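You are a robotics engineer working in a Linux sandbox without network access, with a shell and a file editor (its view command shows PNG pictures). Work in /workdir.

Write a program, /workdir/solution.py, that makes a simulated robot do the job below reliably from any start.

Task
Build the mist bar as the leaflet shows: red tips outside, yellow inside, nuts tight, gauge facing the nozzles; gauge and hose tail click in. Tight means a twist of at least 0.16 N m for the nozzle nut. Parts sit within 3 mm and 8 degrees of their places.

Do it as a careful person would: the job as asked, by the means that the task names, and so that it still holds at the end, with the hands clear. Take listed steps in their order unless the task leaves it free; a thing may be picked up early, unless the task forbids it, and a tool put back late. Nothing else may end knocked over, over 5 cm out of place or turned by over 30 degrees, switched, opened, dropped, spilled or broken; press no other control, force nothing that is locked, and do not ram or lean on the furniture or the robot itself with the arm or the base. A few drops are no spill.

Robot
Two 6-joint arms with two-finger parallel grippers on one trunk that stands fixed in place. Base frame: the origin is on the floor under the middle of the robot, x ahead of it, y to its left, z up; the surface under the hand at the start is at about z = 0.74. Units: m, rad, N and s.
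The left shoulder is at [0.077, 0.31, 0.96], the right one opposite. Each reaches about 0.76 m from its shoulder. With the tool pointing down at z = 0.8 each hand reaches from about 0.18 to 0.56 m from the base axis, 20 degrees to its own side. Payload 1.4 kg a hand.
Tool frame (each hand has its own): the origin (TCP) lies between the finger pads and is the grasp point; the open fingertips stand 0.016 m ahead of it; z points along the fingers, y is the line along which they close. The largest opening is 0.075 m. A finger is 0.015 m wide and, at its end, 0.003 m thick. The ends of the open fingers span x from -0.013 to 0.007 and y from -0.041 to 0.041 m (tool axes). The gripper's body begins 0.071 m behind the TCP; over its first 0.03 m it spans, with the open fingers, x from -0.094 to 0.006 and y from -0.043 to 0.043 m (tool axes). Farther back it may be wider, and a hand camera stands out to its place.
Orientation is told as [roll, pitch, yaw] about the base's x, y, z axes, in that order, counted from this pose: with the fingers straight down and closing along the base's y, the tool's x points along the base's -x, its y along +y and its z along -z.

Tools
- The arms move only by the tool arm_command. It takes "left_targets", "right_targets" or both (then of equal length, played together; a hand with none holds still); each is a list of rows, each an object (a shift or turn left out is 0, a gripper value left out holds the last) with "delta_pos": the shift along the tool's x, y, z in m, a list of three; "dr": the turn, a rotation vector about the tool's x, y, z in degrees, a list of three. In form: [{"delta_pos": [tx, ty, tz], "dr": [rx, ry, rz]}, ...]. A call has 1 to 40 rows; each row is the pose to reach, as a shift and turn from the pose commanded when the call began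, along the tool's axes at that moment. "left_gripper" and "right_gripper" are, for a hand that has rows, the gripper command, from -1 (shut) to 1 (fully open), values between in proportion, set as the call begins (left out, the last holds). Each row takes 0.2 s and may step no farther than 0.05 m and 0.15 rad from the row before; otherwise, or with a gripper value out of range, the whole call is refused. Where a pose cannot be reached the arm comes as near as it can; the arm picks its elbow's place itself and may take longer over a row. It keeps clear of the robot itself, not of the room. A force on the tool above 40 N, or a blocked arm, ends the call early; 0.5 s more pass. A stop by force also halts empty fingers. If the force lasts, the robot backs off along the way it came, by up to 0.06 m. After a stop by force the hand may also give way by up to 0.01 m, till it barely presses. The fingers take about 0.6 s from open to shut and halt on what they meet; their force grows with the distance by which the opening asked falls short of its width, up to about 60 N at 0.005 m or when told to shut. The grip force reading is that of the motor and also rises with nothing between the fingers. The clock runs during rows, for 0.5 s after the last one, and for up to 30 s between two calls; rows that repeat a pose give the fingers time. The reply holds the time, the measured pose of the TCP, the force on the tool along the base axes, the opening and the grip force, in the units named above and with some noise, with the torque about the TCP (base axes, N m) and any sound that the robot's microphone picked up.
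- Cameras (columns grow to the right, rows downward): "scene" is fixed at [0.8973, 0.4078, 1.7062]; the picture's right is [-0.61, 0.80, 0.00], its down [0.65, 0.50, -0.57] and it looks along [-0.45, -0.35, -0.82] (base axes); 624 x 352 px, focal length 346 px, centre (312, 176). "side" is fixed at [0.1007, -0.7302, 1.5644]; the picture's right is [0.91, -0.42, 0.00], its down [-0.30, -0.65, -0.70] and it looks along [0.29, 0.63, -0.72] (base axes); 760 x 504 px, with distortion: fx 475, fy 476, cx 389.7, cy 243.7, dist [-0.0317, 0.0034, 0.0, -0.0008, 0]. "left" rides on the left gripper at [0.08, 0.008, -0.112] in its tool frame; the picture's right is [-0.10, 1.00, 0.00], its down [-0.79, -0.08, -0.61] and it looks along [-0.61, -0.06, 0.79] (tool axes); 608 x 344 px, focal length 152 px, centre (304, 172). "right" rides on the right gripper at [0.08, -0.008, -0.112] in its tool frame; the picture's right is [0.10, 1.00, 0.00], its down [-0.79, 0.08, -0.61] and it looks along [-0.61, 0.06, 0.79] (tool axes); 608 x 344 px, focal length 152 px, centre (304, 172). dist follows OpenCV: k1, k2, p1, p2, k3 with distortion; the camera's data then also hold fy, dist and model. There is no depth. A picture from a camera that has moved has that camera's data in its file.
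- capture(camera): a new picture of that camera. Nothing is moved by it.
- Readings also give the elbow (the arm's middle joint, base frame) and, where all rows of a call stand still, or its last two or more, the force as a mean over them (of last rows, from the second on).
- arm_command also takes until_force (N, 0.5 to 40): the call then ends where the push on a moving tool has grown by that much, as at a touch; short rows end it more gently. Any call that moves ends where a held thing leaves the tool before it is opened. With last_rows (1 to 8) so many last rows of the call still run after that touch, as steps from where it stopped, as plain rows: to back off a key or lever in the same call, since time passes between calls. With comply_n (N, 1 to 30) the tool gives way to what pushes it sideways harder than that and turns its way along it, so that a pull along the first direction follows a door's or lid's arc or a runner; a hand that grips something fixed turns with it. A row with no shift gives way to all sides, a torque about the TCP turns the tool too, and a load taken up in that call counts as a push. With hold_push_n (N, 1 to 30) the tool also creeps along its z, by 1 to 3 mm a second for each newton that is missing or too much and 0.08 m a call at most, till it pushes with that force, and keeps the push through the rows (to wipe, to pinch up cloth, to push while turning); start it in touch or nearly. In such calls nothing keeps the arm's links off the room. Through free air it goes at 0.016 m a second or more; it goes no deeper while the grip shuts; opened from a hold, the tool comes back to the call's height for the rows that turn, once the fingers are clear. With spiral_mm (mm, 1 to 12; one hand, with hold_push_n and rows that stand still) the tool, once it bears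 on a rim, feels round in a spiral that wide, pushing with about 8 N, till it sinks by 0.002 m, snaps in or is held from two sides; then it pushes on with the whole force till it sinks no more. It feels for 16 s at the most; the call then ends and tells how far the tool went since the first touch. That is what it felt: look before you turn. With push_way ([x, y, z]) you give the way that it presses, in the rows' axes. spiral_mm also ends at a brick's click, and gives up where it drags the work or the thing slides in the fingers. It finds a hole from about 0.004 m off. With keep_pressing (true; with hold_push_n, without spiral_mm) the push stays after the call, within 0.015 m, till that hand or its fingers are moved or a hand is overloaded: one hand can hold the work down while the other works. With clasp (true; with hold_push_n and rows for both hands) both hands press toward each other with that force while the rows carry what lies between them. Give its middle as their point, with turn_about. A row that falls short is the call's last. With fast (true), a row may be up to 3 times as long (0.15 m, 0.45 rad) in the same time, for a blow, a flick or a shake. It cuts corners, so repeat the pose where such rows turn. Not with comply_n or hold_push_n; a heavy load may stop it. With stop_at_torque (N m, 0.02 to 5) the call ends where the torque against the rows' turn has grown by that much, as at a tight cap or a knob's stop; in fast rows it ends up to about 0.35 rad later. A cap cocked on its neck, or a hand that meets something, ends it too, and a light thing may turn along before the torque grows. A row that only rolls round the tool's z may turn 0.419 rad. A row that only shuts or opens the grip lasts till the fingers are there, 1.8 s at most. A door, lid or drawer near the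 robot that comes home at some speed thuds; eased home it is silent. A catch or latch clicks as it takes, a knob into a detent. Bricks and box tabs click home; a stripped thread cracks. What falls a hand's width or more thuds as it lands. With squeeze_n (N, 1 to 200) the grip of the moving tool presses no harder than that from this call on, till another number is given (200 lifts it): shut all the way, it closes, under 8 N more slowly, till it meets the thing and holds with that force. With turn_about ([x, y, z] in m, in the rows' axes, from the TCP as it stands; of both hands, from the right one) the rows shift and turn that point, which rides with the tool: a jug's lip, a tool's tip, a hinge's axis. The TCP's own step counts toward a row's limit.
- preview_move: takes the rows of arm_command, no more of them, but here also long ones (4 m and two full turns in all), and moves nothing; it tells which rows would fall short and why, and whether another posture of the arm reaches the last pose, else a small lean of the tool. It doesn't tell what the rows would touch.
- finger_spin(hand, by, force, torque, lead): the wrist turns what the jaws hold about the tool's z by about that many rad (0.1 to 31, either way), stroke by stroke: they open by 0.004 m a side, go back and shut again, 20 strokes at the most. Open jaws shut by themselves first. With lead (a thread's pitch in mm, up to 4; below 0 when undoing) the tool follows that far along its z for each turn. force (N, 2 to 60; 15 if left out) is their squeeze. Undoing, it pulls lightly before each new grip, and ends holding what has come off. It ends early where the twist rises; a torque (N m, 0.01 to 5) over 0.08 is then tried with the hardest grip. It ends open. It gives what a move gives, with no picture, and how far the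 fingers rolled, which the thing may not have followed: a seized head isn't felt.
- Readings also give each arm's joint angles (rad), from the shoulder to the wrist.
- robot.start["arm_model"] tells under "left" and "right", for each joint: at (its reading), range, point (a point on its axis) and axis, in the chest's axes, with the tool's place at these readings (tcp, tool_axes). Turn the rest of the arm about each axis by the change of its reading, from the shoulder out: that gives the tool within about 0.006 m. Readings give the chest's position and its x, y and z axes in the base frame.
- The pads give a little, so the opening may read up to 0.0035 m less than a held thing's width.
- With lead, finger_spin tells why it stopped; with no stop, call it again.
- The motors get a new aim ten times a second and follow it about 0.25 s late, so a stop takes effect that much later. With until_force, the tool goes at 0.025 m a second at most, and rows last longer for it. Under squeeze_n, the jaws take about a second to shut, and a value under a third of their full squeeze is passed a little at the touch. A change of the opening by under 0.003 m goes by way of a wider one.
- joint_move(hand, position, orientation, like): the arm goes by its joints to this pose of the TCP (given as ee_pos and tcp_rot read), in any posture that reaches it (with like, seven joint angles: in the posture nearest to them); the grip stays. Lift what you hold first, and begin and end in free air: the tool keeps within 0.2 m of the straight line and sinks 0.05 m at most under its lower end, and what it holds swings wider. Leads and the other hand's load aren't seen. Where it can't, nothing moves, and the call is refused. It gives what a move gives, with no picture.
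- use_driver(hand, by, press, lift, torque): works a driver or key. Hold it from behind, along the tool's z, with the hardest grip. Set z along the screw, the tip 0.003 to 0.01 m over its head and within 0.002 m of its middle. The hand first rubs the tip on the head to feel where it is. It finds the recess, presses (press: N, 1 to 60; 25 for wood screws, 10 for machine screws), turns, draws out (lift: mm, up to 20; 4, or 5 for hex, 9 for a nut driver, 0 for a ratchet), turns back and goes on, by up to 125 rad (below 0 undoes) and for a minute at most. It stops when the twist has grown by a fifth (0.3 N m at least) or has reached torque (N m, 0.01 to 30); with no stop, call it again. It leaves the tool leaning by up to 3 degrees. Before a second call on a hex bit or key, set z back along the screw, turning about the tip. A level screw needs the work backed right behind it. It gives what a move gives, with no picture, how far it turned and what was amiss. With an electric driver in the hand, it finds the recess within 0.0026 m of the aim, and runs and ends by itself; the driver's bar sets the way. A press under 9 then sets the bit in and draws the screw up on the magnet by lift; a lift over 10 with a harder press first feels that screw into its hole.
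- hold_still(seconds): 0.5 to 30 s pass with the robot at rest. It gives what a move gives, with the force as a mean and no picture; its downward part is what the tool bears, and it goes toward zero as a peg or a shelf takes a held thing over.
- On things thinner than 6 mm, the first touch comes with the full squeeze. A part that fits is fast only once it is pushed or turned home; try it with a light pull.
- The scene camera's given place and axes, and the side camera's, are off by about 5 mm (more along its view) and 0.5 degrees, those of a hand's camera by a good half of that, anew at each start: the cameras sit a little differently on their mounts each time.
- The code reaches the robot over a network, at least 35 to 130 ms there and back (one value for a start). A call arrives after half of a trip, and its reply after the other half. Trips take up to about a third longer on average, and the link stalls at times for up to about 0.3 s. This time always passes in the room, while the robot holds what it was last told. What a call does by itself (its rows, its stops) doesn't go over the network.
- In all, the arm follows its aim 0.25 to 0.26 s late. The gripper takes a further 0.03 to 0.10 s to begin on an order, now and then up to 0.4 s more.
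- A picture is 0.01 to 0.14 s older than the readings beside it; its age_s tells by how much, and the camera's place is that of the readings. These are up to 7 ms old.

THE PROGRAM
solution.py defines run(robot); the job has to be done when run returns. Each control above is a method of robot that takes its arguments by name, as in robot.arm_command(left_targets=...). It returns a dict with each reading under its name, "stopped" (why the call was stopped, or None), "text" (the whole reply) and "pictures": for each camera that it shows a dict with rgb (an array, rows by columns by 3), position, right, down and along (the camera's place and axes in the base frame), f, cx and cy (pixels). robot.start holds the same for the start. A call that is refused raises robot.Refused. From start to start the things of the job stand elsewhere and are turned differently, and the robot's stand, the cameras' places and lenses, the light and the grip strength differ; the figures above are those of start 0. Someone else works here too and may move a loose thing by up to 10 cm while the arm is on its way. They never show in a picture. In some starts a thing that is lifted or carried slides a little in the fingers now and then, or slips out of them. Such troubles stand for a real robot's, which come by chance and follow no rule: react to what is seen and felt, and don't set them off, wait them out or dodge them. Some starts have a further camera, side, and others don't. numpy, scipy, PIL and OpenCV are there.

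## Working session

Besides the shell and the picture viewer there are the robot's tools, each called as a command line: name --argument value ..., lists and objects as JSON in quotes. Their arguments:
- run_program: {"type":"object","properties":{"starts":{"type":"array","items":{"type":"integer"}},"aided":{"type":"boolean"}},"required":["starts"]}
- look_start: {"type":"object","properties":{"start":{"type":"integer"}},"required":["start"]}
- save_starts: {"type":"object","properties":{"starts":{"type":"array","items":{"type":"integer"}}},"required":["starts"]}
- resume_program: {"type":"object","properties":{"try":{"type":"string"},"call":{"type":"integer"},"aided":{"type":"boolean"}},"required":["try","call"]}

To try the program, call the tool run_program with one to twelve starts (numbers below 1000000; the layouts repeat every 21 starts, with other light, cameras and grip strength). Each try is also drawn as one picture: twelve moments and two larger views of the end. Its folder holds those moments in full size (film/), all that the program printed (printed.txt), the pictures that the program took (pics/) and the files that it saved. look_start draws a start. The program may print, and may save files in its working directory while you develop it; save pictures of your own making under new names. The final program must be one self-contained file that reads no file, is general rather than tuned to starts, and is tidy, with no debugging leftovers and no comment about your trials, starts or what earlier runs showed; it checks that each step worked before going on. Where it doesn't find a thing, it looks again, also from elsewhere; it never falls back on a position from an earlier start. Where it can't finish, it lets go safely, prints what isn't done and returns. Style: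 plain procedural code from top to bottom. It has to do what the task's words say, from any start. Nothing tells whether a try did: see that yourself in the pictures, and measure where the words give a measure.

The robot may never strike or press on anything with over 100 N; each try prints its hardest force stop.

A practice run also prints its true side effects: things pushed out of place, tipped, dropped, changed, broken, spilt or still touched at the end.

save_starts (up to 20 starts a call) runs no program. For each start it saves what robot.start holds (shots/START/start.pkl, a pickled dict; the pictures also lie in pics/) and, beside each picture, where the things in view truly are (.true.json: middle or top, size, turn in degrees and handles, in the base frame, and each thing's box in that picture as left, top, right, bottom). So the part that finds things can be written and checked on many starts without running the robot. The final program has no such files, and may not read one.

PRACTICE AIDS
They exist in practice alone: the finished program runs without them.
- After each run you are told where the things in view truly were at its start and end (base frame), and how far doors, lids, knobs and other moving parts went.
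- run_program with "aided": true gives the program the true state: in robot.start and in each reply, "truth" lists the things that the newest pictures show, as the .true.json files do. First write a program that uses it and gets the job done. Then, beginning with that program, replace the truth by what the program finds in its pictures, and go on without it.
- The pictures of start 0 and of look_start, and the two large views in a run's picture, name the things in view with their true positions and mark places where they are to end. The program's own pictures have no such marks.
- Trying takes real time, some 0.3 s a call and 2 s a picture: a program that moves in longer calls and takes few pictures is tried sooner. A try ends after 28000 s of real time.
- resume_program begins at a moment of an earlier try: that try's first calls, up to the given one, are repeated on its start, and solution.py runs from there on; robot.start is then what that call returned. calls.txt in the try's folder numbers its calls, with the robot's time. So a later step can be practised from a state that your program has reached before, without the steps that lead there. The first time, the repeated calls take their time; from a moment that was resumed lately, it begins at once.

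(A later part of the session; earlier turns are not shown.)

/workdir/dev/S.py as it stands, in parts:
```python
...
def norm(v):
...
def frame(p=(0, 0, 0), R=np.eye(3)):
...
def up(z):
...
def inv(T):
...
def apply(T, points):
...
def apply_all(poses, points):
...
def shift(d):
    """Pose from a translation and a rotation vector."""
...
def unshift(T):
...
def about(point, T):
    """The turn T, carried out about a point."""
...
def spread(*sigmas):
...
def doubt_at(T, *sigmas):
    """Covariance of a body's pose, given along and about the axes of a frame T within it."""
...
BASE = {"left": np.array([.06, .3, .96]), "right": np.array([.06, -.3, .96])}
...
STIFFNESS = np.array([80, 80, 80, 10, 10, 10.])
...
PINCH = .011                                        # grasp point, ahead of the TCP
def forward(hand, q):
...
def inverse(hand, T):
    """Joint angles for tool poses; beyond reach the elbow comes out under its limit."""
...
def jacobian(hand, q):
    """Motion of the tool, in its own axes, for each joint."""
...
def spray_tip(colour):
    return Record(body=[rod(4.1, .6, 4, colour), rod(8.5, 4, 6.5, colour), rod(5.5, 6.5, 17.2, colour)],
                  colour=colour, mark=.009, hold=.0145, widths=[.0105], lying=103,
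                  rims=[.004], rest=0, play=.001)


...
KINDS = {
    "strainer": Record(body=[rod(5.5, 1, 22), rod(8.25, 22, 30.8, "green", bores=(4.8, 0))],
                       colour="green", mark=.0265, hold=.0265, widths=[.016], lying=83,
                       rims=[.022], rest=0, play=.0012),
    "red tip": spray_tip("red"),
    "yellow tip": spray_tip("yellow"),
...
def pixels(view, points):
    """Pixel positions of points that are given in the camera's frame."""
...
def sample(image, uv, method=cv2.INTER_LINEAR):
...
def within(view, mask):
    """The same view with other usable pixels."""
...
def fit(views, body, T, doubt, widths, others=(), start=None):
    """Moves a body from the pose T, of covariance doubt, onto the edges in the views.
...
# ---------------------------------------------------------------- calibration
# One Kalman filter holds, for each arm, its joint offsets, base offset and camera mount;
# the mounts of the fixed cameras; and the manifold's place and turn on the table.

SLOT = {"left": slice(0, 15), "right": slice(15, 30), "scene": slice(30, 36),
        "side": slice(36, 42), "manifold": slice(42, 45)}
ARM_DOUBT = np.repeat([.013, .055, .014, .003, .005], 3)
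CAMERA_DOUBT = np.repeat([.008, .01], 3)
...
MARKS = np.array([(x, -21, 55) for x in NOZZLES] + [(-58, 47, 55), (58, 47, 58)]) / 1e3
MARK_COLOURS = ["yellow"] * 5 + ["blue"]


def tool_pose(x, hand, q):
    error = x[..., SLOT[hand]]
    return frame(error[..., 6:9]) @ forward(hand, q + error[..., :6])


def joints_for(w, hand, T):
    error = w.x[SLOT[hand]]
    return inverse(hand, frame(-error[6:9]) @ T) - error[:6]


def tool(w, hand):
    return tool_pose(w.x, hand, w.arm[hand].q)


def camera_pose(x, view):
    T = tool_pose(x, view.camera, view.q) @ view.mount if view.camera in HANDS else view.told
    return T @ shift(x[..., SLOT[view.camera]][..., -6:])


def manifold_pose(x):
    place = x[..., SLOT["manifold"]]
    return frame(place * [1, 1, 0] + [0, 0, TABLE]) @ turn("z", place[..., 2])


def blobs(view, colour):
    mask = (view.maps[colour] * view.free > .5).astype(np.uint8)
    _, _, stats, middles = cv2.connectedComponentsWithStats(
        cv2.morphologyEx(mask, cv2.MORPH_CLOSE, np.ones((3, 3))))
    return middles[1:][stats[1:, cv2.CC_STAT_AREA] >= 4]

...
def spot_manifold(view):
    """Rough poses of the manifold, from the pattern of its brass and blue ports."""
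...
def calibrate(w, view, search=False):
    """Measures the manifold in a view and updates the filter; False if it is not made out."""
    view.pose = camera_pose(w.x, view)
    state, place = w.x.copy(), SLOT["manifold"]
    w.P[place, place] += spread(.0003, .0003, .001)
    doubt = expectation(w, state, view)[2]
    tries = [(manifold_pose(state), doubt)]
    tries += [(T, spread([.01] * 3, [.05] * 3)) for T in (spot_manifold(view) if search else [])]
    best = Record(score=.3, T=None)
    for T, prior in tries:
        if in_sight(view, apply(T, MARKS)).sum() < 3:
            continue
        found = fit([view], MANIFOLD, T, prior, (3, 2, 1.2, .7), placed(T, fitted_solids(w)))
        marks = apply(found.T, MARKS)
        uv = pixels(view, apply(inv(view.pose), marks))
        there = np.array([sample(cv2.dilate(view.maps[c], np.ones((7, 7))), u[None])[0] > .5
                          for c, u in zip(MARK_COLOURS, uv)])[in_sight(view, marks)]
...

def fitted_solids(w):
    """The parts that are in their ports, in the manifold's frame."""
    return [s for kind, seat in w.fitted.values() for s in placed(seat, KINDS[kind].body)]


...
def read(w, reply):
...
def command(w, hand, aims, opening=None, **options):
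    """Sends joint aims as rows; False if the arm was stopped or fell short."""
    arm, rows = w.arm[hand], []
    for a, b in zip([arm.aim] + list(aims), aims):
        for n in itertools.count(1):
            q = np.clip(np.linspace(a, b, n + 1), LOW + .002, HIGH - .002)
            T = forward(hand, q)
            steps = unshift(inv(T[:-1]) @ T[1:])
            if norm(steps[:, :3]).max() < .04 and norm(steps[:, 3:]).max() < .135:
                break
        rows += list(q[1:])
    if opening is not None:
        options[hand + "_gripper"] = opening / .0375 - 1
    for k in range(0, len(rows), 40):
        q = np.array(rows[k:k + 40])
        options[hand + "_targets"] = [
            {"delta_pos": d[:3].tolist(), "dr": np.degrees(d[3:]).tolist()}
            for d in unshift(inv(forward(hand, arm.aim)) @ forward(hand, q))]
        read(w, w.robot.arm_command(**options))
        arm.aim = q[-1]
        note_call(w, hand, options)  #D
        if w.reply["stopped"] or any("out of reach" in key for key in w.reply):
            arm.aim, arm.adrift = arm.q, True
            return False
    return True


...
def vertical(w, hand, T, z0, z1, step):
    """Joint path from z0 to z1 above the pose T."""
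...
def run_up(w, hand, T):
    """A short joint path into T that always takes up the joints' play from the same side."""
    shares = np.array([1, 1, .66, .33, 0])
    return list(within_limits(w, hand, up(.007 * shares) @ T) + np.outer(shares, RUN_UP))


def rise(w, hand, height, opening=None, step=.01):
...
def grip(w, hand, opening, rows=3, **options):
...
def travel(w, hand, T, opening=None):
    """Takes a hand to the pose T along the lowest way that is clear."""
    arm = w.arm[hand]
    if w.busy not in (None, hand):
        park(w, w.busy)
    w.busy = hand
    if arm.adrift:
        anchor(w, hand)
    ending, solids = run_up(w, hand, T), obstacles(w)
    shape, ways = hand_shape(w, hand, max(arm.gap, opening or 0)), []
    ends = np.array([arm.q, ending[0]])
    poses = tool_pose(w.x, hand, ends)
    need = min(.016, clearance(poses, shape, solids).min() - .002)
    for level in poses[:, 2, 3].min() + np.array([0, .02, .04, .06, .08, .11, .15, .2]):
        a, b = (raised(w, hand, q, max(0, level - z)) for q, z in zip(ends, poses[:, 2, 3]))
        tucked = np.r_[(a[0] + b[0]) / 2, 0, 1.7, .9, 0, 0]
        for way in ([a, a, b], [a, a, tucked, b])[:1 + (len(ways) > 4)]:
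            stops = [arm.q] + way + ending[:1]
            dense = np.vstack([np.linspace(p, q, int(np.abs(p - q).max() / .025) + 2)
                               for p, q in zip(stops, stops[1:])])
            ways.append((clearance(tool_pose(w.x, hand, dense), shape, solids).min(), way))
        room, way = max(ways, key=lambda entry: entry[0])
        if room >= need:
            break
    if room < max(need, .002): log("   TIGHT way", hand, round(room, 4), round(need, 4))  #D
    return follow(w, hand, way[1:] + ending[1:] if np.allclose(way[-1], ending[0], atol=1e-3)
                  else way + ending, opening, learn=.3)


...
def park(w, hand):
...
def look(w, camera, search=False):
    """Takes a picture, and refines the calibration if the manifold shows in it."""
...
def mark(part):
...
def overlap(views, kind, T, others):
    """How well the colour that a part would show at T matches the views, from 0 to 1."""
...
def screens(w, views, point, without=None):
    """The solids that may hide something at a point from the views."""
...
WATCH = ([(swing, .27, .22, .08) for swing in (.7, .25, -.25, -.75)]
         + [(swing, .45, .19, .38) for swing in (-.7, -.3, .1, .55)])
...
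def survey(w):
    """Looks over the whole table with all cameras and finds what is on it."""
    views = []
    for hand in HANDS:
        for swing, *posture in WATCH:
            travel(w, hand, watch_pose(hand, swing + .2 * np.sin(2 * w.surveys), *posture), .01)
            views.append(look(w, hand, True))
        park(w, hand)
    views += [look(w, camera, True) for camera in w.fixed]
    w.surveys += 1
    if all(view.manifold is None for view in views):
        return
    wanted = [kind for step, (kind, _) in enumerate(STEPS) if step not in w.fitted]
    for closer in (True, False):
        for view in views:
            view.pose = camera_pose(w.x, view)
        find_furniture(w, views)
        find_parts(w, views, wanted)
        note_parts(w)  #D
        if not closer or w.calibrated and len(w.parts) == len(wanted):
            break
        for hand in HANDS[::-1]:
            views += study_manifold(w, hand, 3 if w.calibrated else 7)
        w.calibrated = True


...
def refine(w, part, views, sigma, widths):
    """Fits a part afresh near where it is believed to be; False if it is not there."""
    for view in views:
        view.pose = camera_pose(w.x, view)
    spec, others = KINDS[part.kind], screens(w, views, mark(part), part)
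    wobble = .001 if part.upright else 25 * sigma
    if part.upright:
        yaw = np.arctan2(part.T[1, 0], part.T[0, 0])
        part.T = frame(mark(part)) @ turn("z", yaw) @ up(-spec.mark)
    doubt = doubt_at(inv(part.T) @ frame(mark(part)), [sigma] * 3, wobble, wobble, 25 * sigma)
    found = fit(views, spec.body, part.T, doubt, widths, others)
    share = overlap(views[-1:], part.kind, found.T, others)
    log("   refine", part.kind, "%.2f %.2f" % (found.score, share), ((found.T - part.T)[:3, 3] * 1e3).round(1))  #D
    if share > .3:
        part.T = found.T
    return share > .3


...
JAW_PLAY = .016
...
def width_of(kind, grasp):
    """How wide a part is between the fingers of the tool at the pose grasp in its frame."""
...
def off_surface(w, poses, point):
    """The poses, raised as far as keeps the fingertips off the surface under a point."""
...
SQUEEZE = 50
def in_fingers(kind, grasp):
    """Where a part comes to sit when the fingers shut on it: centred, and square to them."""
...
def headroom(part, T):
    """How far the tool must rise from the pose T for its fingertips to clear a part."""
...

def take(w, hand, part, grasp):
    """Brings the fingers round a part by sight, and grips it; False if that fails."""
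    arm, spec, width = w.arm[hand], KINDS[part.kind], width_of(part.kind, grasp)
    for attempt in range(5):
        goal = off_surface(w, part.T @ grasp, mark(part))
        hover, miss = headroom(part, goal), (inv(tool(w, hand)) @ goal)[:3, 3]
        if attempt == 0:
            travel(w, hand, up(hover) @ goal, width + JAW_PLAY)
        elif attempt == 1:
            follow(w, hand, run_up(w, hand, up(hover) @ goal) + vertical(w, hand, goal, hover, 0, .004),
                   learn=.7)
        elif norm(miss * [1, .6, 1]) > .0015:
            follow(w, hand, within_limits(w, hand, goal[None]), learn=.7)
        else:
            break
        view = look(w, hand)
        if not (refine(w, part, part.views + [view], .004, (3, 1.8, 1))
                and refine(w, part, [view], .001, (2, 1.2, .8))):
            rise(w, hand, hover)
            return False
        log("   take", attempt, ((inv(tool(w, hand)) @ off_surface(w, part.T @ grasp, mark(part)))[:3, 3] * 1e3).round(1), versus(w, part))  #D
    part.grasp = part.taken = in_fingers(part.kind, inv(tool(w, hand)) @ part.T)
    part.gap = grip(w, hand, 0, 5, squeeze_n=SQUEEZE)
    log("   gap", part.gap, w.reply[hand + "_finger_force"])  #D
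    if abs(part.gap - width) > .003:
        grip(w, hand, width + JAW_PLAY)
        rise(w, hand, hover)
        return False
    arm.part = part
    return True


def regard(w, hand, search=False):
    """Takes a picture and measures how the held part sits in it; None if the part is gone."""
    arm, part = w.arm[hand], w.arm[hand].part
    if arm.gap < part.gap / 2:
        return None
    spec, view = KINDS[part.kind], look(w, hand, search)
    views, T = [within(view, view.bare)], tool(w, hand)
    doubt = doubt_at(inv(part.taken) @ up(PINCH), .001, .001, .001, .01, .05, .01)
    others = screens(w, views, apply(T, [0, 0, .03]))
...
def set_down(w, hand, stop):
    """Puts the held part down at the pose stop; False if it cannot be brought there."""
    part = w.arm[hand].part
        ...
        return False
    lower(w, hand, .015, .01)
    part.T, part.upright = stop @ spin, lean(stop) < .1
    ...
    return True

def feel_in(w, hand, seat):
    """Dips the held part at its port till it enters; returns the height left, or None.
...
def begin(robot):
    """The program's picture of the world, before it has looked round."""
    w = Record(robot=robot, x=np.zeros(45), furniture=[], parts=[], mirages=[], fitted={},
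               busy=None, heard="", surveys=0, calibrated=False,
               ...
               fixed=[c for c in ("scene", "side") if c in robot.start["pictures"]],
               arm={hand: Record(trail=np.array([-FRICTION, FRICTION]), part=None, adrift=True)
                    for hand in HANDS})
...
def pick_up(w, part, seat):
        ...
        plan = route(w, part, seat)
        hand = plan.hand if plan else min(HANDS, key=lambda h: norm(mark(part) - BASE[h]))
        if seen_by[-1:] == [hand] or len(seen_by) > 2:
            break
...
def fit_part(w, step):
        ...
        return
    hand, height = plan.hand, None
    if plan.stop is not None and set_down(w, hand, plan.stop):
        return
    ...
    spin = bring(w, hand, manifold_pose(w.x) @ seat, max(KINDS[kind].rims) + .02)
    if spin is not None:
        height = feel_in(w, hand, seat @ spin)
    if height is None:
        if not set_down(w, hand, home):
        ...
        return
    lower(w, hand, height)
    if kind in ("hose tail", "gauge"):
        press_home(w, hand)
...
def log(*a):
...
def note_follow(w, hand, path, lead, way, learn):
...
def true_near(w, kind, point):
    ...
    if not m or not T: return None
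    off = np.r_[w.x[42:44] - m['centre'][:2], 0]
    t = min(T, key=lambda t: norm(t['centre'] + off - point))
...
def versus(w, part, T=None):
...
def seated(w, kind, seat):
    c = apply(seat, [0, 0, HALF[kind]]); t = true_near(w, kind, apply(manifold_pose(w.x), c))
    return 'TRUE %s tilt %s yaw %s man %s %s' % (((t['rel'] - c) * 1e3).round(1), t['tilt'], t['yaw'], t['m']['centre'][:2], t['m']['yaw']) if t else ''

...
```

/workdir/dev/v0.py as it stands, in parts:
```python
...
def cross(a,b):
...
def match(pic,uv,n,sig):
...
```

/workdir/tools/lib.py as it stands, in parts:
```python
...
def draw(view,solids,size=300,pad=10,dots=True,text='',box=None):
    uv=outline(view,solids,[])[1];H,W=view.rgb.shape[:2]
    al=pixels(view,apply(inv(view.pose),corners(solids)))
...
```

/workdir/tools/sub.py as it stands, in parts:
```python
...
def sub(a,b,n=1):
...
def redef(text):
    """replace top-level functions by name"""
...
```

View /workdir/v/a.png

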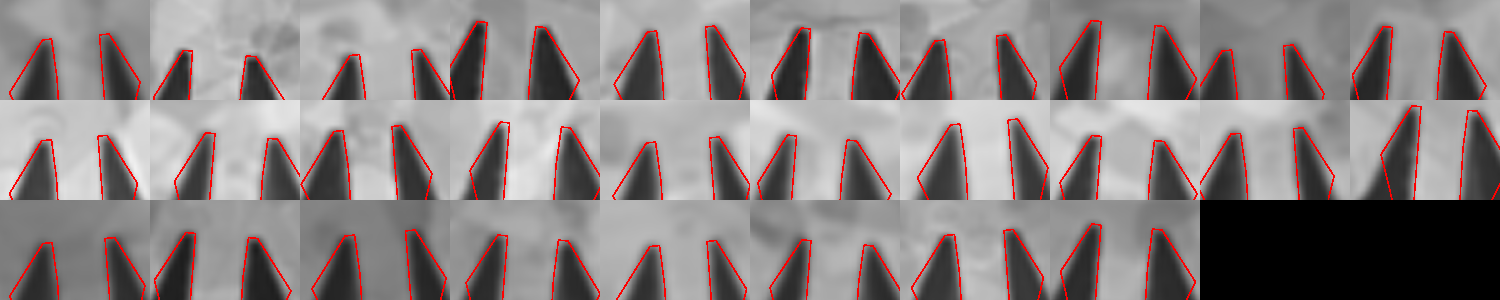

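```bash
cd /workdir; python - <<'EOF'
import sys; sys.path.insert(0,'tools')
from sub import *
sub('''SLOT = {"left": slice(0, 15), "right": slice(15, 30), "scene": slice(30, 36),
        "side": slice(36, 42), "manifold": slice(42, 45)}
ARM_DOUBT = np.repeat([.013, .055, .014, .003, .005], 3)''','''SLOT = {"left": slice(0, 18), "right": slice(18, 36), "scene": slice(36, 42),
        "side": slice(42, 48), "manifold": slice(48, 51)}
ARM_DOUBT = np.array([10, 25, 10, 55, 55, 55, 14, 10, 6, 6, 20, 1, 2, 2, 4, 5, 5, 5]) / 1e3''')
sub("its joint offsets, base offset and camera mount","its joint offsets, base pose and camera mount")
sub("x=np.zeros(45)","x=np.zeros(51)")
sub("w.x[42:44]","w.x[48:50]")
sub('''MARK_COLOURS = ["yellow"] * 5 + ["blue"]
''','''MARK_COLOURS = ["yellow"] * 5 + ["blue"]
FINGERTIP = np.array([(5, 0, 16), (5, 1.8, 16), (-4, 0, 16), (7, 6.5, -4), (-19, 0, -4)]) / 1e3
''')
redef('''
def tool_pose(x, hand, q):
    error = x[..., SLOT[hand]]
    return about(BASE[hand], shift(error[..., 6:12])) @ forward(hand, q + error[..., :6])

def joints_for(w, hand, T):
    error = w.x[SLOT[hand]]
    return inverse(hand, about(BASE[hand], inv(shift(error[6:12]))) @ T) - error[:6]

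def follow(w, hand, path, opening=None, exact=False, load=0, **options):
    """Leads the joints along a path, each aimed ahead by as much as it is known to trail."""
    arm = w.arm[hand]
    lead, last, way, aims = arm.aim - arm.q - arm.load, arm.q, np.full(6, -1), [arm.aim]
    for q in path:
        moves = np.abs(q - last) > 7e-4
        way = np.where(moves, q > last, way)
        lead = np.where(moves, arm.trail[way, range(6)], lead)
        last = np.where(moves, q, last)
        aims.append(q + lead + load)
    if exact:
        aims[-1:] = aims[-1] + np.outer([.55, .28, .1, 0], aims[-2] - aims[-1])
    arm.load = load
    arrived = command(w, hand, aims[1:], opening, **options)
    note_follow(w, hand, path, lead, way, exact)  #D
    if arrived and exact:
        j = np.flatnonzero(way >= 0)
        arm.trail[way[j], j] = np.clip(lead + .3 * np.clip(path[-1] - arm.q, -.008, .008), -.03, .03)[j]
    return arrived
''')
sub("ending, opening, learn=.3)","ending, opening, exact=True)")
sub("    shares = np.array([1, 1, .66, .33, 0])","    shares = np.array([1, 1, .7, .4, 0])")
sub("part=None, adrift=True)","part=None, adrift=True, load=0)")
sub("            arm.aim, arm.adrift = arm.q, True","            arm.aim, arm.adrift, arm.load = arm.q, True, 0")
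sub('''def fitted_solids(w)''','''def calibrate_fingers(w, views):
    """Tells the filter where a hand camera sees its own fingertips, in the mean of its views."""
    view, hand, steps = views[0], views[0].camera, np.arange(-200, 200) / 10
    states = w.x + 1e-6 * np.eye(len(w.x) + 1, len(w.x))
    from_tool = inv(view.mount @ shift(states[:, SLOT[hand]][:, -6:]))
    due = pixels(view, apply_all(from_tool, FINGERTIP[:1]))[:, 0]
    light = sample(np.mean([v.tones[..., 0] for v in views], 0),
                   due[-1] + np.stack(np.meshgrid(steps, steps), -1), cv2.INTER_CUBIC)
    shape = np.ones_like(light)
    for side in (-1, 1):
        uv = pixels(view, apply(from_tool[-1], (FINGERTIP + [0, w.arm[hand].gap / 2, 0]) * [1, side, 1]))
        cv2.fillConvexPoly(shape, cv2.convexHull(np.round((uv - due[-1]) * 10 + 200).astype(np.int32)), 0)
    _, score, _, corner = cv2.minMaxLoc(cv2.matchTemplate(
        light, cv2.GaussianBlur(shape, (0, 0), 8)[160:270, 90:310], cv2.TM_CCOEFF_NORMED))
    log("   fingers", hand, round(score, 2), np.array(corner) / 10 - [9, 16])  #D
    if score > .75:
        H = (due[:-1] - due[-1]).T * 1e6
        gain = w.P @ H.T @ np.linalg.inv(H @ w.P @ H.T + spread(.1, .1))
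        w.x = w.x + gain @ (np.array(corner) / 10 - [9, 16])
        w.P -= gain @ H @ w.P


def fitted_solids(w)''')
sub('''            views.append(look(w, hand, True))
        park(w, hand)''','''            views.append(look(w, hand, True))
        calibrate_fingers(w, views[-len(WATCH):])
        park(w, hand)''')
sub('''    if share > .3:
        part.T = found.T
    return share > .3''','''    there = share + found.score > .5
    if there:
        part.T = found.T
    return there''')
sub("hold=.0145, widths=[.0105]","hold=.016, widths=[.011]")
sub("widths=[.016]","widths=[.0165]")
redef('''
def take(w, hand, part, grasp):
    """Brings the fingers round a part by sight, and grips it; False if that fails."""
    arm, width = w.arm[hand], width_of(part.kind, grasp)
    goal = off_surface(w, part.T @ grasp, mark(part))
    hover = headroom(part, goal)
    travel(w, hand, up(hover) @ goal, width + JAW_PLAY)
    view = look(w, hand)
    there = refine(w, part, part.views + [view], .004, (3, 1.8, 1))
    for attempt in range(6):
        there = there and refine(w, part, [view], .0007, (2.5, 1.5, .8))
        goal = off_surface(w, part.T @ grasp, mark(part))
        miss = (goal - tool(w, hand))[:3, 3]
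        log("   take", attempt, (miss * 1e3).round(1), versus(w, part))  #D
        if not there or norm(miss * [.5, .5, 1]) < .001 + .00015 * attempt or attempt == 5:
            break
        follow(w, hand, vertical(w, hand, goal, -miss[2], 0, .004), exact=True)
        view = look(w, hand)
    part.grasp = part.taken = in_fingers(part.kind, inv(tool(w, hand)) @ part.T)
    for squeeze in (6, SQUEEZE):
        there = there and abs(grip(w, hand, 0, 5, squeeze_n=squeeze) - width) < .0025
        log("   gap", arm.gap, w.reply[hand + "_finger_force"], (apply(inv(part.taken), [0, 0, PINCH]) * 1e3).round(1))  #D
    if there:
        arm.part, part.gap = part, arm.gap
    else:
        grip(w, hand, width + JAW_PLAY)
        rise(w, hand, hover)
    return there

def regard(w, hand, search=False):
    """Takes a picture and measures how the held part sits in it; None if the part is gone."""
    arm, part = w.arm[hand], w.arm[hand].part
    if arm.gap < part.gap / 2:
        return None
    spec, view = KINDS[part.kind], look(w, hand, search)
    views, T = [within(view, view.bare)], tool(w, hand)
    others, pads = screens(w, views, apply(T, [0, 0, .03])), inv(part.taken) @ up(PINCH)
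    firm, slid = (fit(views, spec.body, T @ part.taken, doubt_at(pads, move, .0005, move, .01, swing, .01),
                      (3, 1.8, 1, .7), others, T @ start)
                  for move, swing, start in ((.0006, .012, part.taken), (.002, .15, part.grasp)))
    part.T = slid.T if slid.score > firm.score + .06 else firm.T
    part.grasp = inv(T) @ part.T
    log("   held %.2f %.2f %.2f" % (firm.score, slid.score, overlap(views, part.kind, part.T, others)), *[(unshift(up(-PINCH) @ inv(T) @ f.T @ pads) * 1e3).round(1)[[0, 1, 2, 4]] for f in (firm, slid)], arm.gap, versus(w, part))  #D
    return view

def lower(w, hand, depth):
    """Lowers the tool by about depth, until what it holds rests on something."""
    T, start = up(-depth) @ tool(w, hand), depth
    for end in np.arange(-.002, -.012, -.002):
        moved = follow(w, hand, vertical(w, hand, T, start, end, .0025))
        start = tool(w, hand)[2, 3] - T[2, 3]
        log("   lower", round(end * 1e3, 1), round(start * 1e3, 1))  #D
        if not moved or start > end + .002:
            break


def push(w, hand, force, step=.001):
    """Bears straight down on the held part, so that it may slide; returns how far it sank."""
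    arm, T = w.arm[hand], tool(w, hand)
    wrench = -force * np.r_[T[2, :3], np.cross(arm.part.grasp[:3, 3], T[2, :3])]
    arm.load = arm.aim - arm.q
    follow(w, hand, vertical(w, hand, T, 0, -step, .002), exact=True,
           load=jacobian(hand, arm.q).T @ wrench / STIFFNESS)
    log("     push", force, ((tool(w, hand) - T)[:3, 3] * 1e3).round(1), w.heard)  #D
    return (T - tool(w, hand))[2, 3]

def feel_in(w, hand, seat):
    """Dips the held part at its port till it enters; False if it does not.

    One camera leaves the part's place uncertain along the line of sight.  A cloud of
    possible errors is weighed by how deep each dip went, and tells where to dip next."""
    arm, part, random = w.arm[hand], w.arm[hand].part, np.random.default_rng(0)
    spec, sight = KINDS[part.kind], tool(w, hand)[:3, :3] @ (part.grasp - arm.mount)[:3, 3]
    errors = (np.outer(random.standard_t(4, 1500), .0012 * sight / norm(sight))
              + .0004 * random.standard_t(4, (1500, 3)))
    close = np.exp(-(norm(errors[:, None, :2] - errors[:, :2]) / spec.play) ** 2)
    weights, drift, top = np.ones(len(errors)), np.zeros(3), max(spec.rims) + .003
    foot = foot_over(w, hand, seat)
    for dip in range(30):
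        if foot is None or arm.adrift:
            break
        aim = -errors[np.argmax(close @ weights)] * [1, 1, 0]
        T = frame(aim - drift + [0, 0, top]) @ manifold_pose(w.x) @ seat @ inv(part.grasp)
        clear = vertical(w, hand, tool(w, hand), 0, max(top + .005 - foot[2], 0), .005)
        follow(w, hand, clear + run_up(w, hand, T), exact=True)
        foot = foot_over(w, hand, seat)
        if foot is None:
            break
        drift += .4 * (foot - aim - [0, 0, top])
        log("   dip", dip, "aim", (aim[:2] * 1e3).round(1), "foot", (foot * 1e3).round(1), seated(w, part.kind, seat))  #D
        if norm((foot - aim)[:2]) > 1.3 * spec.play:
            continue
        follow(w, hand, vertical(w, hand, tool(w, hand), 0, min(spec.rims) - .001 - foot[2], .002))
        for force in (2, 3, 4):
            push(w, hand, force)
        foot = foot_over(w, hand, seat)
        if foot is None:
            break
        fits = .02 + .96 / (1 + (norm((foot + errors)[:, :2]) / spec.play) ** 6)
        depth = min(spec.rims) - foot[2] - errors[:, 2]
        sunk = 1 / (1 + np.exp(np.minimum((.0028 - depth) / .0004, 50)))
        inside, outside = weights * fits * sunk, weights * (1 - .8 * fits) * (1 - sunk)
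        weights = (inside + outside) / (inside + outside).sum()
        log("       foot", (foot * 1e3).round(1), "in %.2f" % (inside.sum() / (inside + outside).sum()), seated(w, part.kind, seat))  #D
        if inside.sum() > 2 * outside.sum():
            return True
    rise(w, hand, .03)
    return False

def press_home(w, hand):
    """Pushes the held part down, harder and harder, until it clicks."""
    force = 3
    for _ in range(20):
        if "snap" in w.heard or force > 20 or w.arm[hand].adrift:
            break
        if push(w, hand, force) < .001:
            force += 3
    return "snap" in w.heard

def let_go(w, hand, height=.035):
    arm = w.arm[hand]
    command(w, hand, list(np.linspace(arm.aim, arm.q, 4)[1:]))
    grip(w, hand, min(arm.gap + JAW_PLAY, .075))
    arm.part, arm.load = None, 0
    rise(w, hand, height, step=.006)
''')
sub("    if arrived and exact:","    if arrived and exact and not np.any(load):")
sub('''def feel_in(''','''def foot_over(w, hand, seat):
    """Where the held part's foot is seen, from its seat; None if either does not show."""
    view = regard(w, hand, True)
    if view is None or view.manifold is None:
        return None
    return (w.arm[hand].part.T - view.manifold @ seat)[:3, 3]


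def feel_in(''')
sub('''    hand, height = plan.hand, None
''','''    hand = plan.hand
''')
sub('''    if spin is not None:
        height = feel_in(w, hand, seat @ spin)
    if height is None:''','''    if spin is None or not feel_in(w, hand, seat @ spin):''')
sub('''    lower(w, hand, height)
''','')
sub("lower(w, hand, .015, .01)","lower(w, hand, .015)")
sub('''    tries = [(manifold_pose(state), doubt)]
    tries += [(T, spread([.01] * 3, [.05] * 3)) for T in (spot_manifold(view) if search else [])]
''','''    tries = [(manifold_pose(state), doubt)]
    tries += [(T, spread([.01] * 3, [.05] * 3)) for T in (spot_manifold(view) if search else [])]
''')
sub("""'TRUE %s tilt %s yaw %s man %s %s' % (((t['rel'] - c) * 1e3).round(1), t['tilt'], t['yaw'], t['m']['centre'][:2], t['m']['yaw'])""","""'TRUE %s tilt %s yaw %s' % (((t['c'] - apply(manifold_pose(w.x), c)) * 1e3).round(1), t['tilt'], t['yaw'] - t['m']['yaw'])""")
EOF
sed -i 's/uv=outline(view,solids,\[\])\[1\]/uv=outline(within(view,getattr(view,"bare",view.free)),solids,[])[1]/' tools/lib.py
python tools/build.py debug; python -c "import solution"
```

```text
Traceback (most recent call last):
  File "<stdin>", line 83, in <module>
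  File "/workdir/tools/sub.py", line 11, in redef
    F=[f for f in glob.glob('/workdir/src/*.py') if pat.search(open(f).read())];assert len(F)==1,(name,F)
                                                                                       ^^^^^^^^^
AssertionError: ('push', [])
```

```bash
cd /workdir; cat > tools/sub.py <<'EOF'
import glob,re
def sub(a,b,n=1):
    F=[f for f in glob.glob('/workdir/src/*.py') if a in open(f).read()]
    if not(len(F)==1 and open(F[0]).read().count(a)==n): print('SUB FAILED',F,a[:100]);return
    s=open(F[0]).read();open(F[0],'w').write(s.replace(a,b))
def _pat(name): return re.compile(r'^def %s\(.*?(?=\n\n\n\S|\n*\Z)'%name,re.S|re.M)
def redef(text,after=None):
    """replace top-level functions by name; new ones go after the one before"""
    for body in re.split(r'\n(?=def )','\n'+text.strip('\n'))[1:]:
        name=re.match(r'def (\w+)',body)[1];body=body.rstrip('\n')
        for n in (name,after):
            F=[f for f in glob.glob('/workdir/src/*.py') if _pat(n).search(open(f).read())]
            if F:
                s=open(F[0]).read();open(F[0],'w').write(_pat(n).sub(lambda m:body if n==name else m[0]+'\n\n\n'+body,s,1));break
        else: print('REDEF FAILED',name)
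        after=name
def drop(name):
    for f in glob.glob('/workdir/src/*.py'):
        s=open(f).read();m=_pat(name).search(s)
        if m: open(f,'w').write(s[:m.start()]+s[m.end():].lstrip('\n'))
EOF
python - <<'EOF'
import sys; sys.path.insert(0,'tools')
from sub import *
redef('''
def push(w, hand, force, step=.001):
    """Bears straight down on the held part, so that it may slide; returns how far it sank."""
    arm, T = w.arm[hand], tool(w, hand)
    wrench = -force * np.r_[T[2, :3], np.cross(arm.part.grasp[:3, 3], T[2, :3])]
    arm.load = arm.aim - arm.q
    follow(w, hand, vertical(w, hand, T, 0, -step, .002), exact=True,
           load=jacobian(hand, arm.q).T @ wrench / STIFFNESS)
    log("     push", force, ((tool(w, hand) - T)[:3, 3] * 1e3).round(1), w.heard)  #D
    return (T - tool(w, hand))[2, 3]

def foot_over(w, hand, seat):
    """Where the held part's foot is seen, from its seat; None if either does not show."""
    view = regard(w, hand, True)
    if view is None or view.manifold is None:
        return None
    return (w.arm[hand].part.T - view.manifold @ seat)[:3, 3]

def feel_in(w, hand, seat):
    """Dips the held part at its port till it enters; False if it does not.

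    One camera leaves the part's place uncertain along the line of sight.  A cloud of
    possible errors is weighed by how deep each dip went, and tells where to dip next."""
    arm, part, random = w.arm[hand], w.arm[hand].part, np.random.default_rng(0)
    spec, sight = KINDS[part.kind], tool(w, hand)[:3, :3] @ (part.grasp - arm.mount)[:3, 3]
    errors = (np.outer(random.standard_t(4, 1500), .0012 * sight / norm(sight))
              + .0004 * random.standard_t(4, (1500, 3)))
    close = np.exp(-(norm(errors[:, None, :2] - errors[:, :2]) / spec.play) ** 2)
    weights, drift, top = np.ones(len(errors)), np.zeros(3), max(spec.rims) + .003
    foot = foot_over(w, hand, seat)
    for dip in range(30):
        if foot is None or arm.adrift:
            break
        aim = -errors[np.argmax(close @ weights)] * [1, 1, 0]
        T = frame(aim - drift + [0, 0, top]) @ manifold_pose(w.x) @ seat @ inv(part.grasp)
        clear = vertical(w, hand, tool(w, hand), 0, max(top + .005 - foot[2], 0), .005)
        follow(w, hand, clear + run_up(w, hand, T), exact=True)
        foot = foot_over(w, hand, seat)
        if foot is None:
            break
        drift += .4 * (foot - aim - [0, 0, top])
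        log("   dip", dip, "aim", (aim[:2] * 1e3).round(1), "foot", (foot * 1e3).round(1), seated(w, part.kind, seat))  #D
        if norm((foot - aim)[:2]) > 1.3 * spec.play:
            continue
        follow(w, hand, vertical(w, hand, tool(w, hand), 0, min(spec.rims) - .001 - foot[2], .002))
        for force in (2, 3, 4):
            push(w, hand, force)
        foot = foot_over(w, hand, seat)
        if foot is None:
            break
        fits = .02 + .96 / (1 + (norm((foot + errors)[:, :2]) / spec.play) ** 6)
        depth = min(spec.rims) - foot[2] - errors[:, 2]
        sunk = 1 / (1 + np.exp(np.minimum((.0028 - depth) / .0004, 50)))
        inside, outside = weights * fits * sunk, weights * (1 - .8 * fits) * (1 - sunk)
        weights = (inside + outside) / (inside + outside).sum()
        log("       foot", (foot * 1e3).round(1), "in %.2f" % (inside.sum() / (inside + outside).sum()), seated(w, part.kind, seat))  #D
        if inside.sum() > 2 * outside.sum():
            return True
    rise(w, hand, .03)
    return False

def press_home(w, hand):
    """Pushes the held part down, harder and harder, until it clicks."""
    force = 3
    for _ in range(20):
        if "snap" in w.heard or force > 20 or w.arm[hand].adrift:
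            break
        if push(w, hand, force) < .001:
            force += 3
    return "snap" in w.heard

def let_go(w, hand, height=.035):
    arm = w.arm[hand]
    command(w, hand, list(np.linspace(arm.aim, arm.q, 4)[1:]))
    grip(w, hand, min(arm.gap + JAW_PLAY, .075))
    arm.part, arm.load = None, 0
    rise(w, hand, height, step=.006)
''','lower')
sub("    if arrived and exact:","    if arrived and exact and not np.any(load):")
sub('''    hand, height = plan.hand, None
''','''    hand = plan.hand
''')
sub('''    if spin is not None:
        height = feel_in(w, hand, seat @ spin)
    if height is None:''','''    if spin is None or not feel_in(w, hand, seat @ spin):''')
sub('''    lower(w, hand, height)
''','')
sub("lower(w, hand, .015, .01)","lower(w, hand, .015)")
EOF
python tools/build.py debug; python -c "import solution"
```

```text
(no output)
```

run_program --starts '[1,14,15,3]' --aided true

```text
start 1: the program ran to its end; ended at 1589 s after 869 calls; force stops 0; side effects: mistbar tip2 on the floor; picture: runs/015_start1/film.png
truly, at the start (base frame, m): mist bar manifold middle [0.534, 0.052, 0.775], turned -93.0 degrees; nozzle strainer middle [0.395, 0.543, 0.755], turned -61.0 degrees; red spray tip middle [0.445, 0.417, 0.757], turned -7.0 degrees; nozzle strainer middle [0.578, 0.26, 0.763], turned 131.0 degrees; yellow spray tip middle [0.402, 0.451, 0.757], turned 14.0 degrees; nozzle strainer middle [0.523, 0.243, 0.763], turned -77.0 degrees; yellow spray tip middle [0.389, 0.34, 0.757], turned -7.0 degrees; nozzle strainer middle [0.492, 0.433, 0.763], turned -41.0 degrees; red spray tip middle [0.727, 0.132, 0.749], turned 2.0 degrees; nozzle nut middle [0.454, -0.225, 0.759], turned -9.0 degrees; nozzle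 nut middle [0.383, -0.211, 0.751], turned 9.0 degrees; nozzle nut middle [0.703, -0.246, 0.759], turned 134.0 degrees; nozzle nut middle [0.441, -0.428, 0.751], turned 46.0 degrees; pressure gauge middle [0.654, 0.421, 0.787], turned -16.0 degrees; hose tail middle [0.404, -0.112, 0.768], turned -42.0 degrees; white parts board middle [0.522, 0.358, 0.75], turned -93.0 degrees
truly, at the end (base frame, m): mist bar manifold middle [0.534, 0.052, 0.775], turned -93.0 degrees; nozzle strainer middle [0.518, 0.14, 0.804], turned -121.0 degrees; red spray tip middle [0.517, 0.14, 0.824], turned -85.0 degrees; nozzle strainer middle [0.511, 0.025, 0.804], turned 96.0 degrees; yellow spray tip middle [0.514, 0.082, 0.824], turned -30.0 degrees; nozzle strainer middle [0.508, -0.033, 0.804], turned -106.0 degrees; nozzle strainer middle [0.514, 0.082, 0.804], turned -85.0 degrees; red spray tip middle [0.507, -0.033, 0.824], turned -11.0 degrees; nozzle nut middle [0.454, -0.225, 0.759], turned -9.0 degrees; nozzle nut middle [0.383, -0.211, 0.751], turned 9.0 degrees; nozzle nut middle [0.703, -0.246, 0.759], turned 134.0 degrees; nozzle nut middle [0.441, -0.428, 0.751], turned 46.0 degrees; pressure gauge middle [0.654, 0.421, 0.787], turned -16.0 degrees; hose tail middle [0.404, -0.112, 0.768], turned -42.0 degrees; white parts board middle [0.522, 0.358, 0.75], turned -93.0 degrees; white fittings board middle [0.586, -0.239, 0.749], turned -91.0 degrees
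7 [2, 1, 1, 1, 1, 1, 1, 6, 0, 0, 0, 0, 0, 0]
sim 1589 s, real 2039 s, cpu 278 s, 327 views, 540 calls

start 14: the program ran to its end; ended at 2284 s after 1105 calls; force stops 0; side effects: none; picture: runs/015_start14/film.png
truly, at the start (base frame, m): mist bar manifold middle [0.625, -0.002, 0.775], turned 101.0 degrees; nozzle strainer middle [0.616, 0.449, 0.755], turned 122.0 degrees; red spray tip middle [0.552, 0.235, 0.757], turned -147.0 degrees; nozzle strainer middle [0.489, -0.003, 0.755], turned 31.0 degrees; yellow spray tip middle [0.424, -0.066, 0.749], turned -169.0 degrees; nozzle strainer middle [0.395, 0.274, 0.755], turned 178.0 degrees; yellow spray tip middle [0.476, 0.332, 0.757], turned -88.0 degrees; nozzle strainer middle [0.627, 0.377, 0.763], turned -85.0 degrees; red spray tip middle [0.703, 0.158, 0.757], turned 141.0 degrees; nozzle nut middle [0.401, -0.402, 0.751], turned -179.0 degrees; nozzle nut middle [0.561, -0.35, 0.759], turned -88.0 degrees; nozzle nut middle [0.402, -0.355, 0.751], turned 74.0 degrees; nozzle nut middle [0.493, -0.09, 0.751], turned -63.0 degrees; pressure gauge middle [0.422, 0.449, 0.779], turned -44.0 degrees; hose tail middle [0.69, -0.25, 0.776], turned 20.0 degrees; white fittings board middle [0.576, -0.31, 0.749], turned -92.0 degrees
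truly, at the end (base frame, m): mist bar manifold middle [0.614, -0.013, 0.775], turned 90.0 degrees; nozzle strainer middle [0.635, 0.074, 0.804], turned 81.0 degrees; red spray tip middle [0.635, 0.074, 0.824], turned 166.0 degrees; nozzle strainer middle [0.634, -0.1, 0.804], turned 11.0 degrees; yellow spray tip middle [0.634, -0.041, 0.824], turned -175.0 degrees; nozzle strainer middle [0.634, -0.041, 0.804], turned 126.0 degrees; yellow spray tip middle [0.634, 0.017, 0.824], turned -87.0 degrees; nozzle strainer middle [0.634, 0.016, 0.804], turned -120.0 degrees; red spray tip middle [0.634, -0.1, 0.824], turned 111.0 degrees; nozzle nut middle [0.634, -0.1, 0.814], turned 117.0 degrees; nozzle nut middle [0.635, 0.016, 0.814], turned -66.0 degrees; nozzle nut middle [0.635, -0.042, 0.814], turned 68.0 degrees; nozzle nut middle [0.635, 0.074, 0.814], turned -57.0 degrees; pressure gauge middle [0.566, -0.07, 0.826], turned 90.0 degrees; hose tail middle [0.567, 0.046, 0.814], turned 59.0 degrees; white fittings board middle [0.576, -0.31, 0.749], turned -92.0 degrees
14 [2, 1, 1, 1, 2, 2, 2, 1, 1, 1, 1, 1, 2, 2]
sim 2284 s, real 3162 s, cpu 166 s, 332 views, 762 calls

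start 15: the program ran to its end; ended at 449 s after 197 calls; force stops 0; side effects: none; picture: runs/015_start15/film.png
truly, at the start (base frame, m): mist bar manifold middle [0.581, 0.016, 0.775], turned -88.0 degrees; nozzle strainer middle [0.594, 0.37, 0.763], turned -104.0 degrees; red spray tip middle [0.413, 0.319, 0.757], turned -157.0 degrees; nozzle strainer middle [0.418, 0.454, 0.755], turned -61.0 degrees; yellow spray tip middle [0.587, 0.286, 0.757], turned 8.0 degrees; nozzle strainer middle [0.424, 0.403, 0.763], turned 162.0 degrees; yellow spray tip middle [0.548, 0.316, 0.757], turned 139.0 degrees; nozzle strainer middle [0.696, 0.013, 0.755], turned -155.0 degrees; red spray tip middle [0.437, -0.01, 0.749], turned 43.0 degrees; nozzle nut middle [0.467, -0.074, 0.751], turned -125.0 degrees; nozzle nut middle [0.389, -0.393, 0.751], turned 54.0 degrees; nozzle nut middle [0.501, -0.459, 0.751], turned -130.0 degrees; nozzle nut middle [0.438, -0.171, 0.759], turned -129.0 degrees; pressure gauge middle [0.641, 0.347, 0.787], turned -121.0 degrees; hose tail middle [0.598, -0.19, 0.776], turned -120.0 degrees; white fittings board middle [0.557, -0.295, 0.749], turned -90.0 degrees
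truly, at the end (base frame, m): mist bar manifold middle [0.581, 0.016, 0.775], turned -88.0 degrees; nozzle strainer middle [0.56, -0.014, 0.804], turned -107.0 degrees; red spray tip middle [0.413, 0.319, 0.757], turned -157.0 degrees; nozzle strainer middle [0.556, 0.102, 0.804], turned -93.0 degrees; yellow spray tip middle [0.587, 0.286, 0.757], turned 8.0 degrees; nozzle strainer middle [0.558, 0.044, 0.804], turned 120.0 degrees; yellow spray tip middle [0.548, 0.316, 0.757], turned 139.0 degrees; nozzle strainer middle [0.696, 0.013, 0.755], turned -155.0 degrees; nozzle nut middle [0.467, -0.074, 0.751], turned -125.0 degrees; nozzle nut middle [0.389, -0.393, 0.751], turned 54.0 degrees; nozzle nut middle [0.501, -0.459, 0.751], turned -130.0 degrees; nozzle nut middle [0.438, -0.171, 0.759], turned -129.0 degrees; pressure gauge middle [0.641, 0.347, 0.787], turned -121.0 degrees; hose tail middle [0.598, -0.19, 0.776], turned -120.0 degrees; white parts board middle [0.539, 0.284, 0.75], turned -89.0 degrees; white fittings board middle [0.557, -0.295, 0.749], turned -90.0 degrees
3 [2, 1, 1, 6, 0, 0, 0, 0, 0, 0, 0, 0, 0, 0]
sim 449 s, real 482 s, cpu 103 s, 76 views, 119 calls

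start 3: the program ran to its end; ended at 2909 s after 1703 calls; force stops 0; side effects: none; picture: runs/015_start3/film.png
truly, at the start (base frame, m): mist bar manifold middle [0.518, 0.088, 0.775], turned -90.0 degrees; nozzle strainer middle [0.621, 0.11, 0.755], turned -16.0 degrees; red spray tip middle [0.38, 0.053, 0.749], turned 19.0 degrees; nozzle strainer middle [0.437, 0.27, 0.763], turned 160.0 degrees; yellow spray tip middle [0.356, 0.287, 0.747], turned -88.0 degrees; nozzle strainer middle [0.622, 0.053, 0.755], turned 54.0 degrees; yellow spray tip middle [0.504, 0.309, 0.757], turned 169.0 degrees; nozzle strainer middle [0.338, 0.267, 0.755], turned -109.0 degrees; red spray tip middle [0.604, 0.399, 0.757], turned -27.0 degrees; nozzle nut middle [0.513, -0.143, 0.759], turned 18.0 degrees; nozzle nut middle [0.555, -0.276, 0.759], turned -103.0 degrees; nozzle nut middle [0.404, -0.343, 0.751], turned -174.0 degrees; nozzle nut middle [0.362, -0.257, 0.751], turned -92.0 degrees; pressure gauge middle [0.632, 0.293, 0.787], turned -38.0 degrees; hose tail middle [0.477, -0.405, 0.768], turned -151.0 degrees; white fittings board middle [0.532, -0.187, 0.749], turned -92.0 degrees
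truly, at the end (base frame, m): mist bar manifold middle [0.518, 0.088, 0.775], turned -90.0 degrees; nozzle strainer middle [0.497, 0.059, 0.804], turned -38.0 degrees; red spray tip middle [0.496, 0.0, 0.824], turned 2.0 degrees; nozzle strainer middle [0.497, 0.175, 0.804], turned 164.0 degrees; yellow spray tip middle [0.497, 0.059, 0.824], turned -178.0 degrees; nozzle strainer middle [0.496, 0.0, 0.804], turned 36.0 degrees; yellow spray tip middle [0.497, 0.116, 0.824], turned -156.0 degrees; nozzle strainer middle [0.497, 0.117, 0.804], turned -126.0 degrees; red spray tip middle [0.497, 0.175, 0.824], turned -62.0 degrees; nozzle nut middle [0.513, -0.143, 0.759], turned 18.0 degrees; nozzle nut middle [0.555, -0.276, 0.759], turned -103.0 degrees; nozzle nut middle [0.404, -0.343, 0.751], turned -174.0 degrees; nozzle nut middle [0.362, -0.257, 0.751], turned -92.0 degrees; pressure gauge middle [0.632, 0.293, 0.787], turned -38.0 degrees; hose tail middle [0.477, -0.405, 0.768], turned -151.0 degrees; white parts board middle [0.507, 0.385, 0.75], turned -90.0 degrees
7 [2, 1, 1, 2, 2, 3, 4, 6, 0, 0, 0, 0, 0, 0]
sim 2909 s, real 3802 s, cpu 401 s, 621 views, 1080 calls
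```

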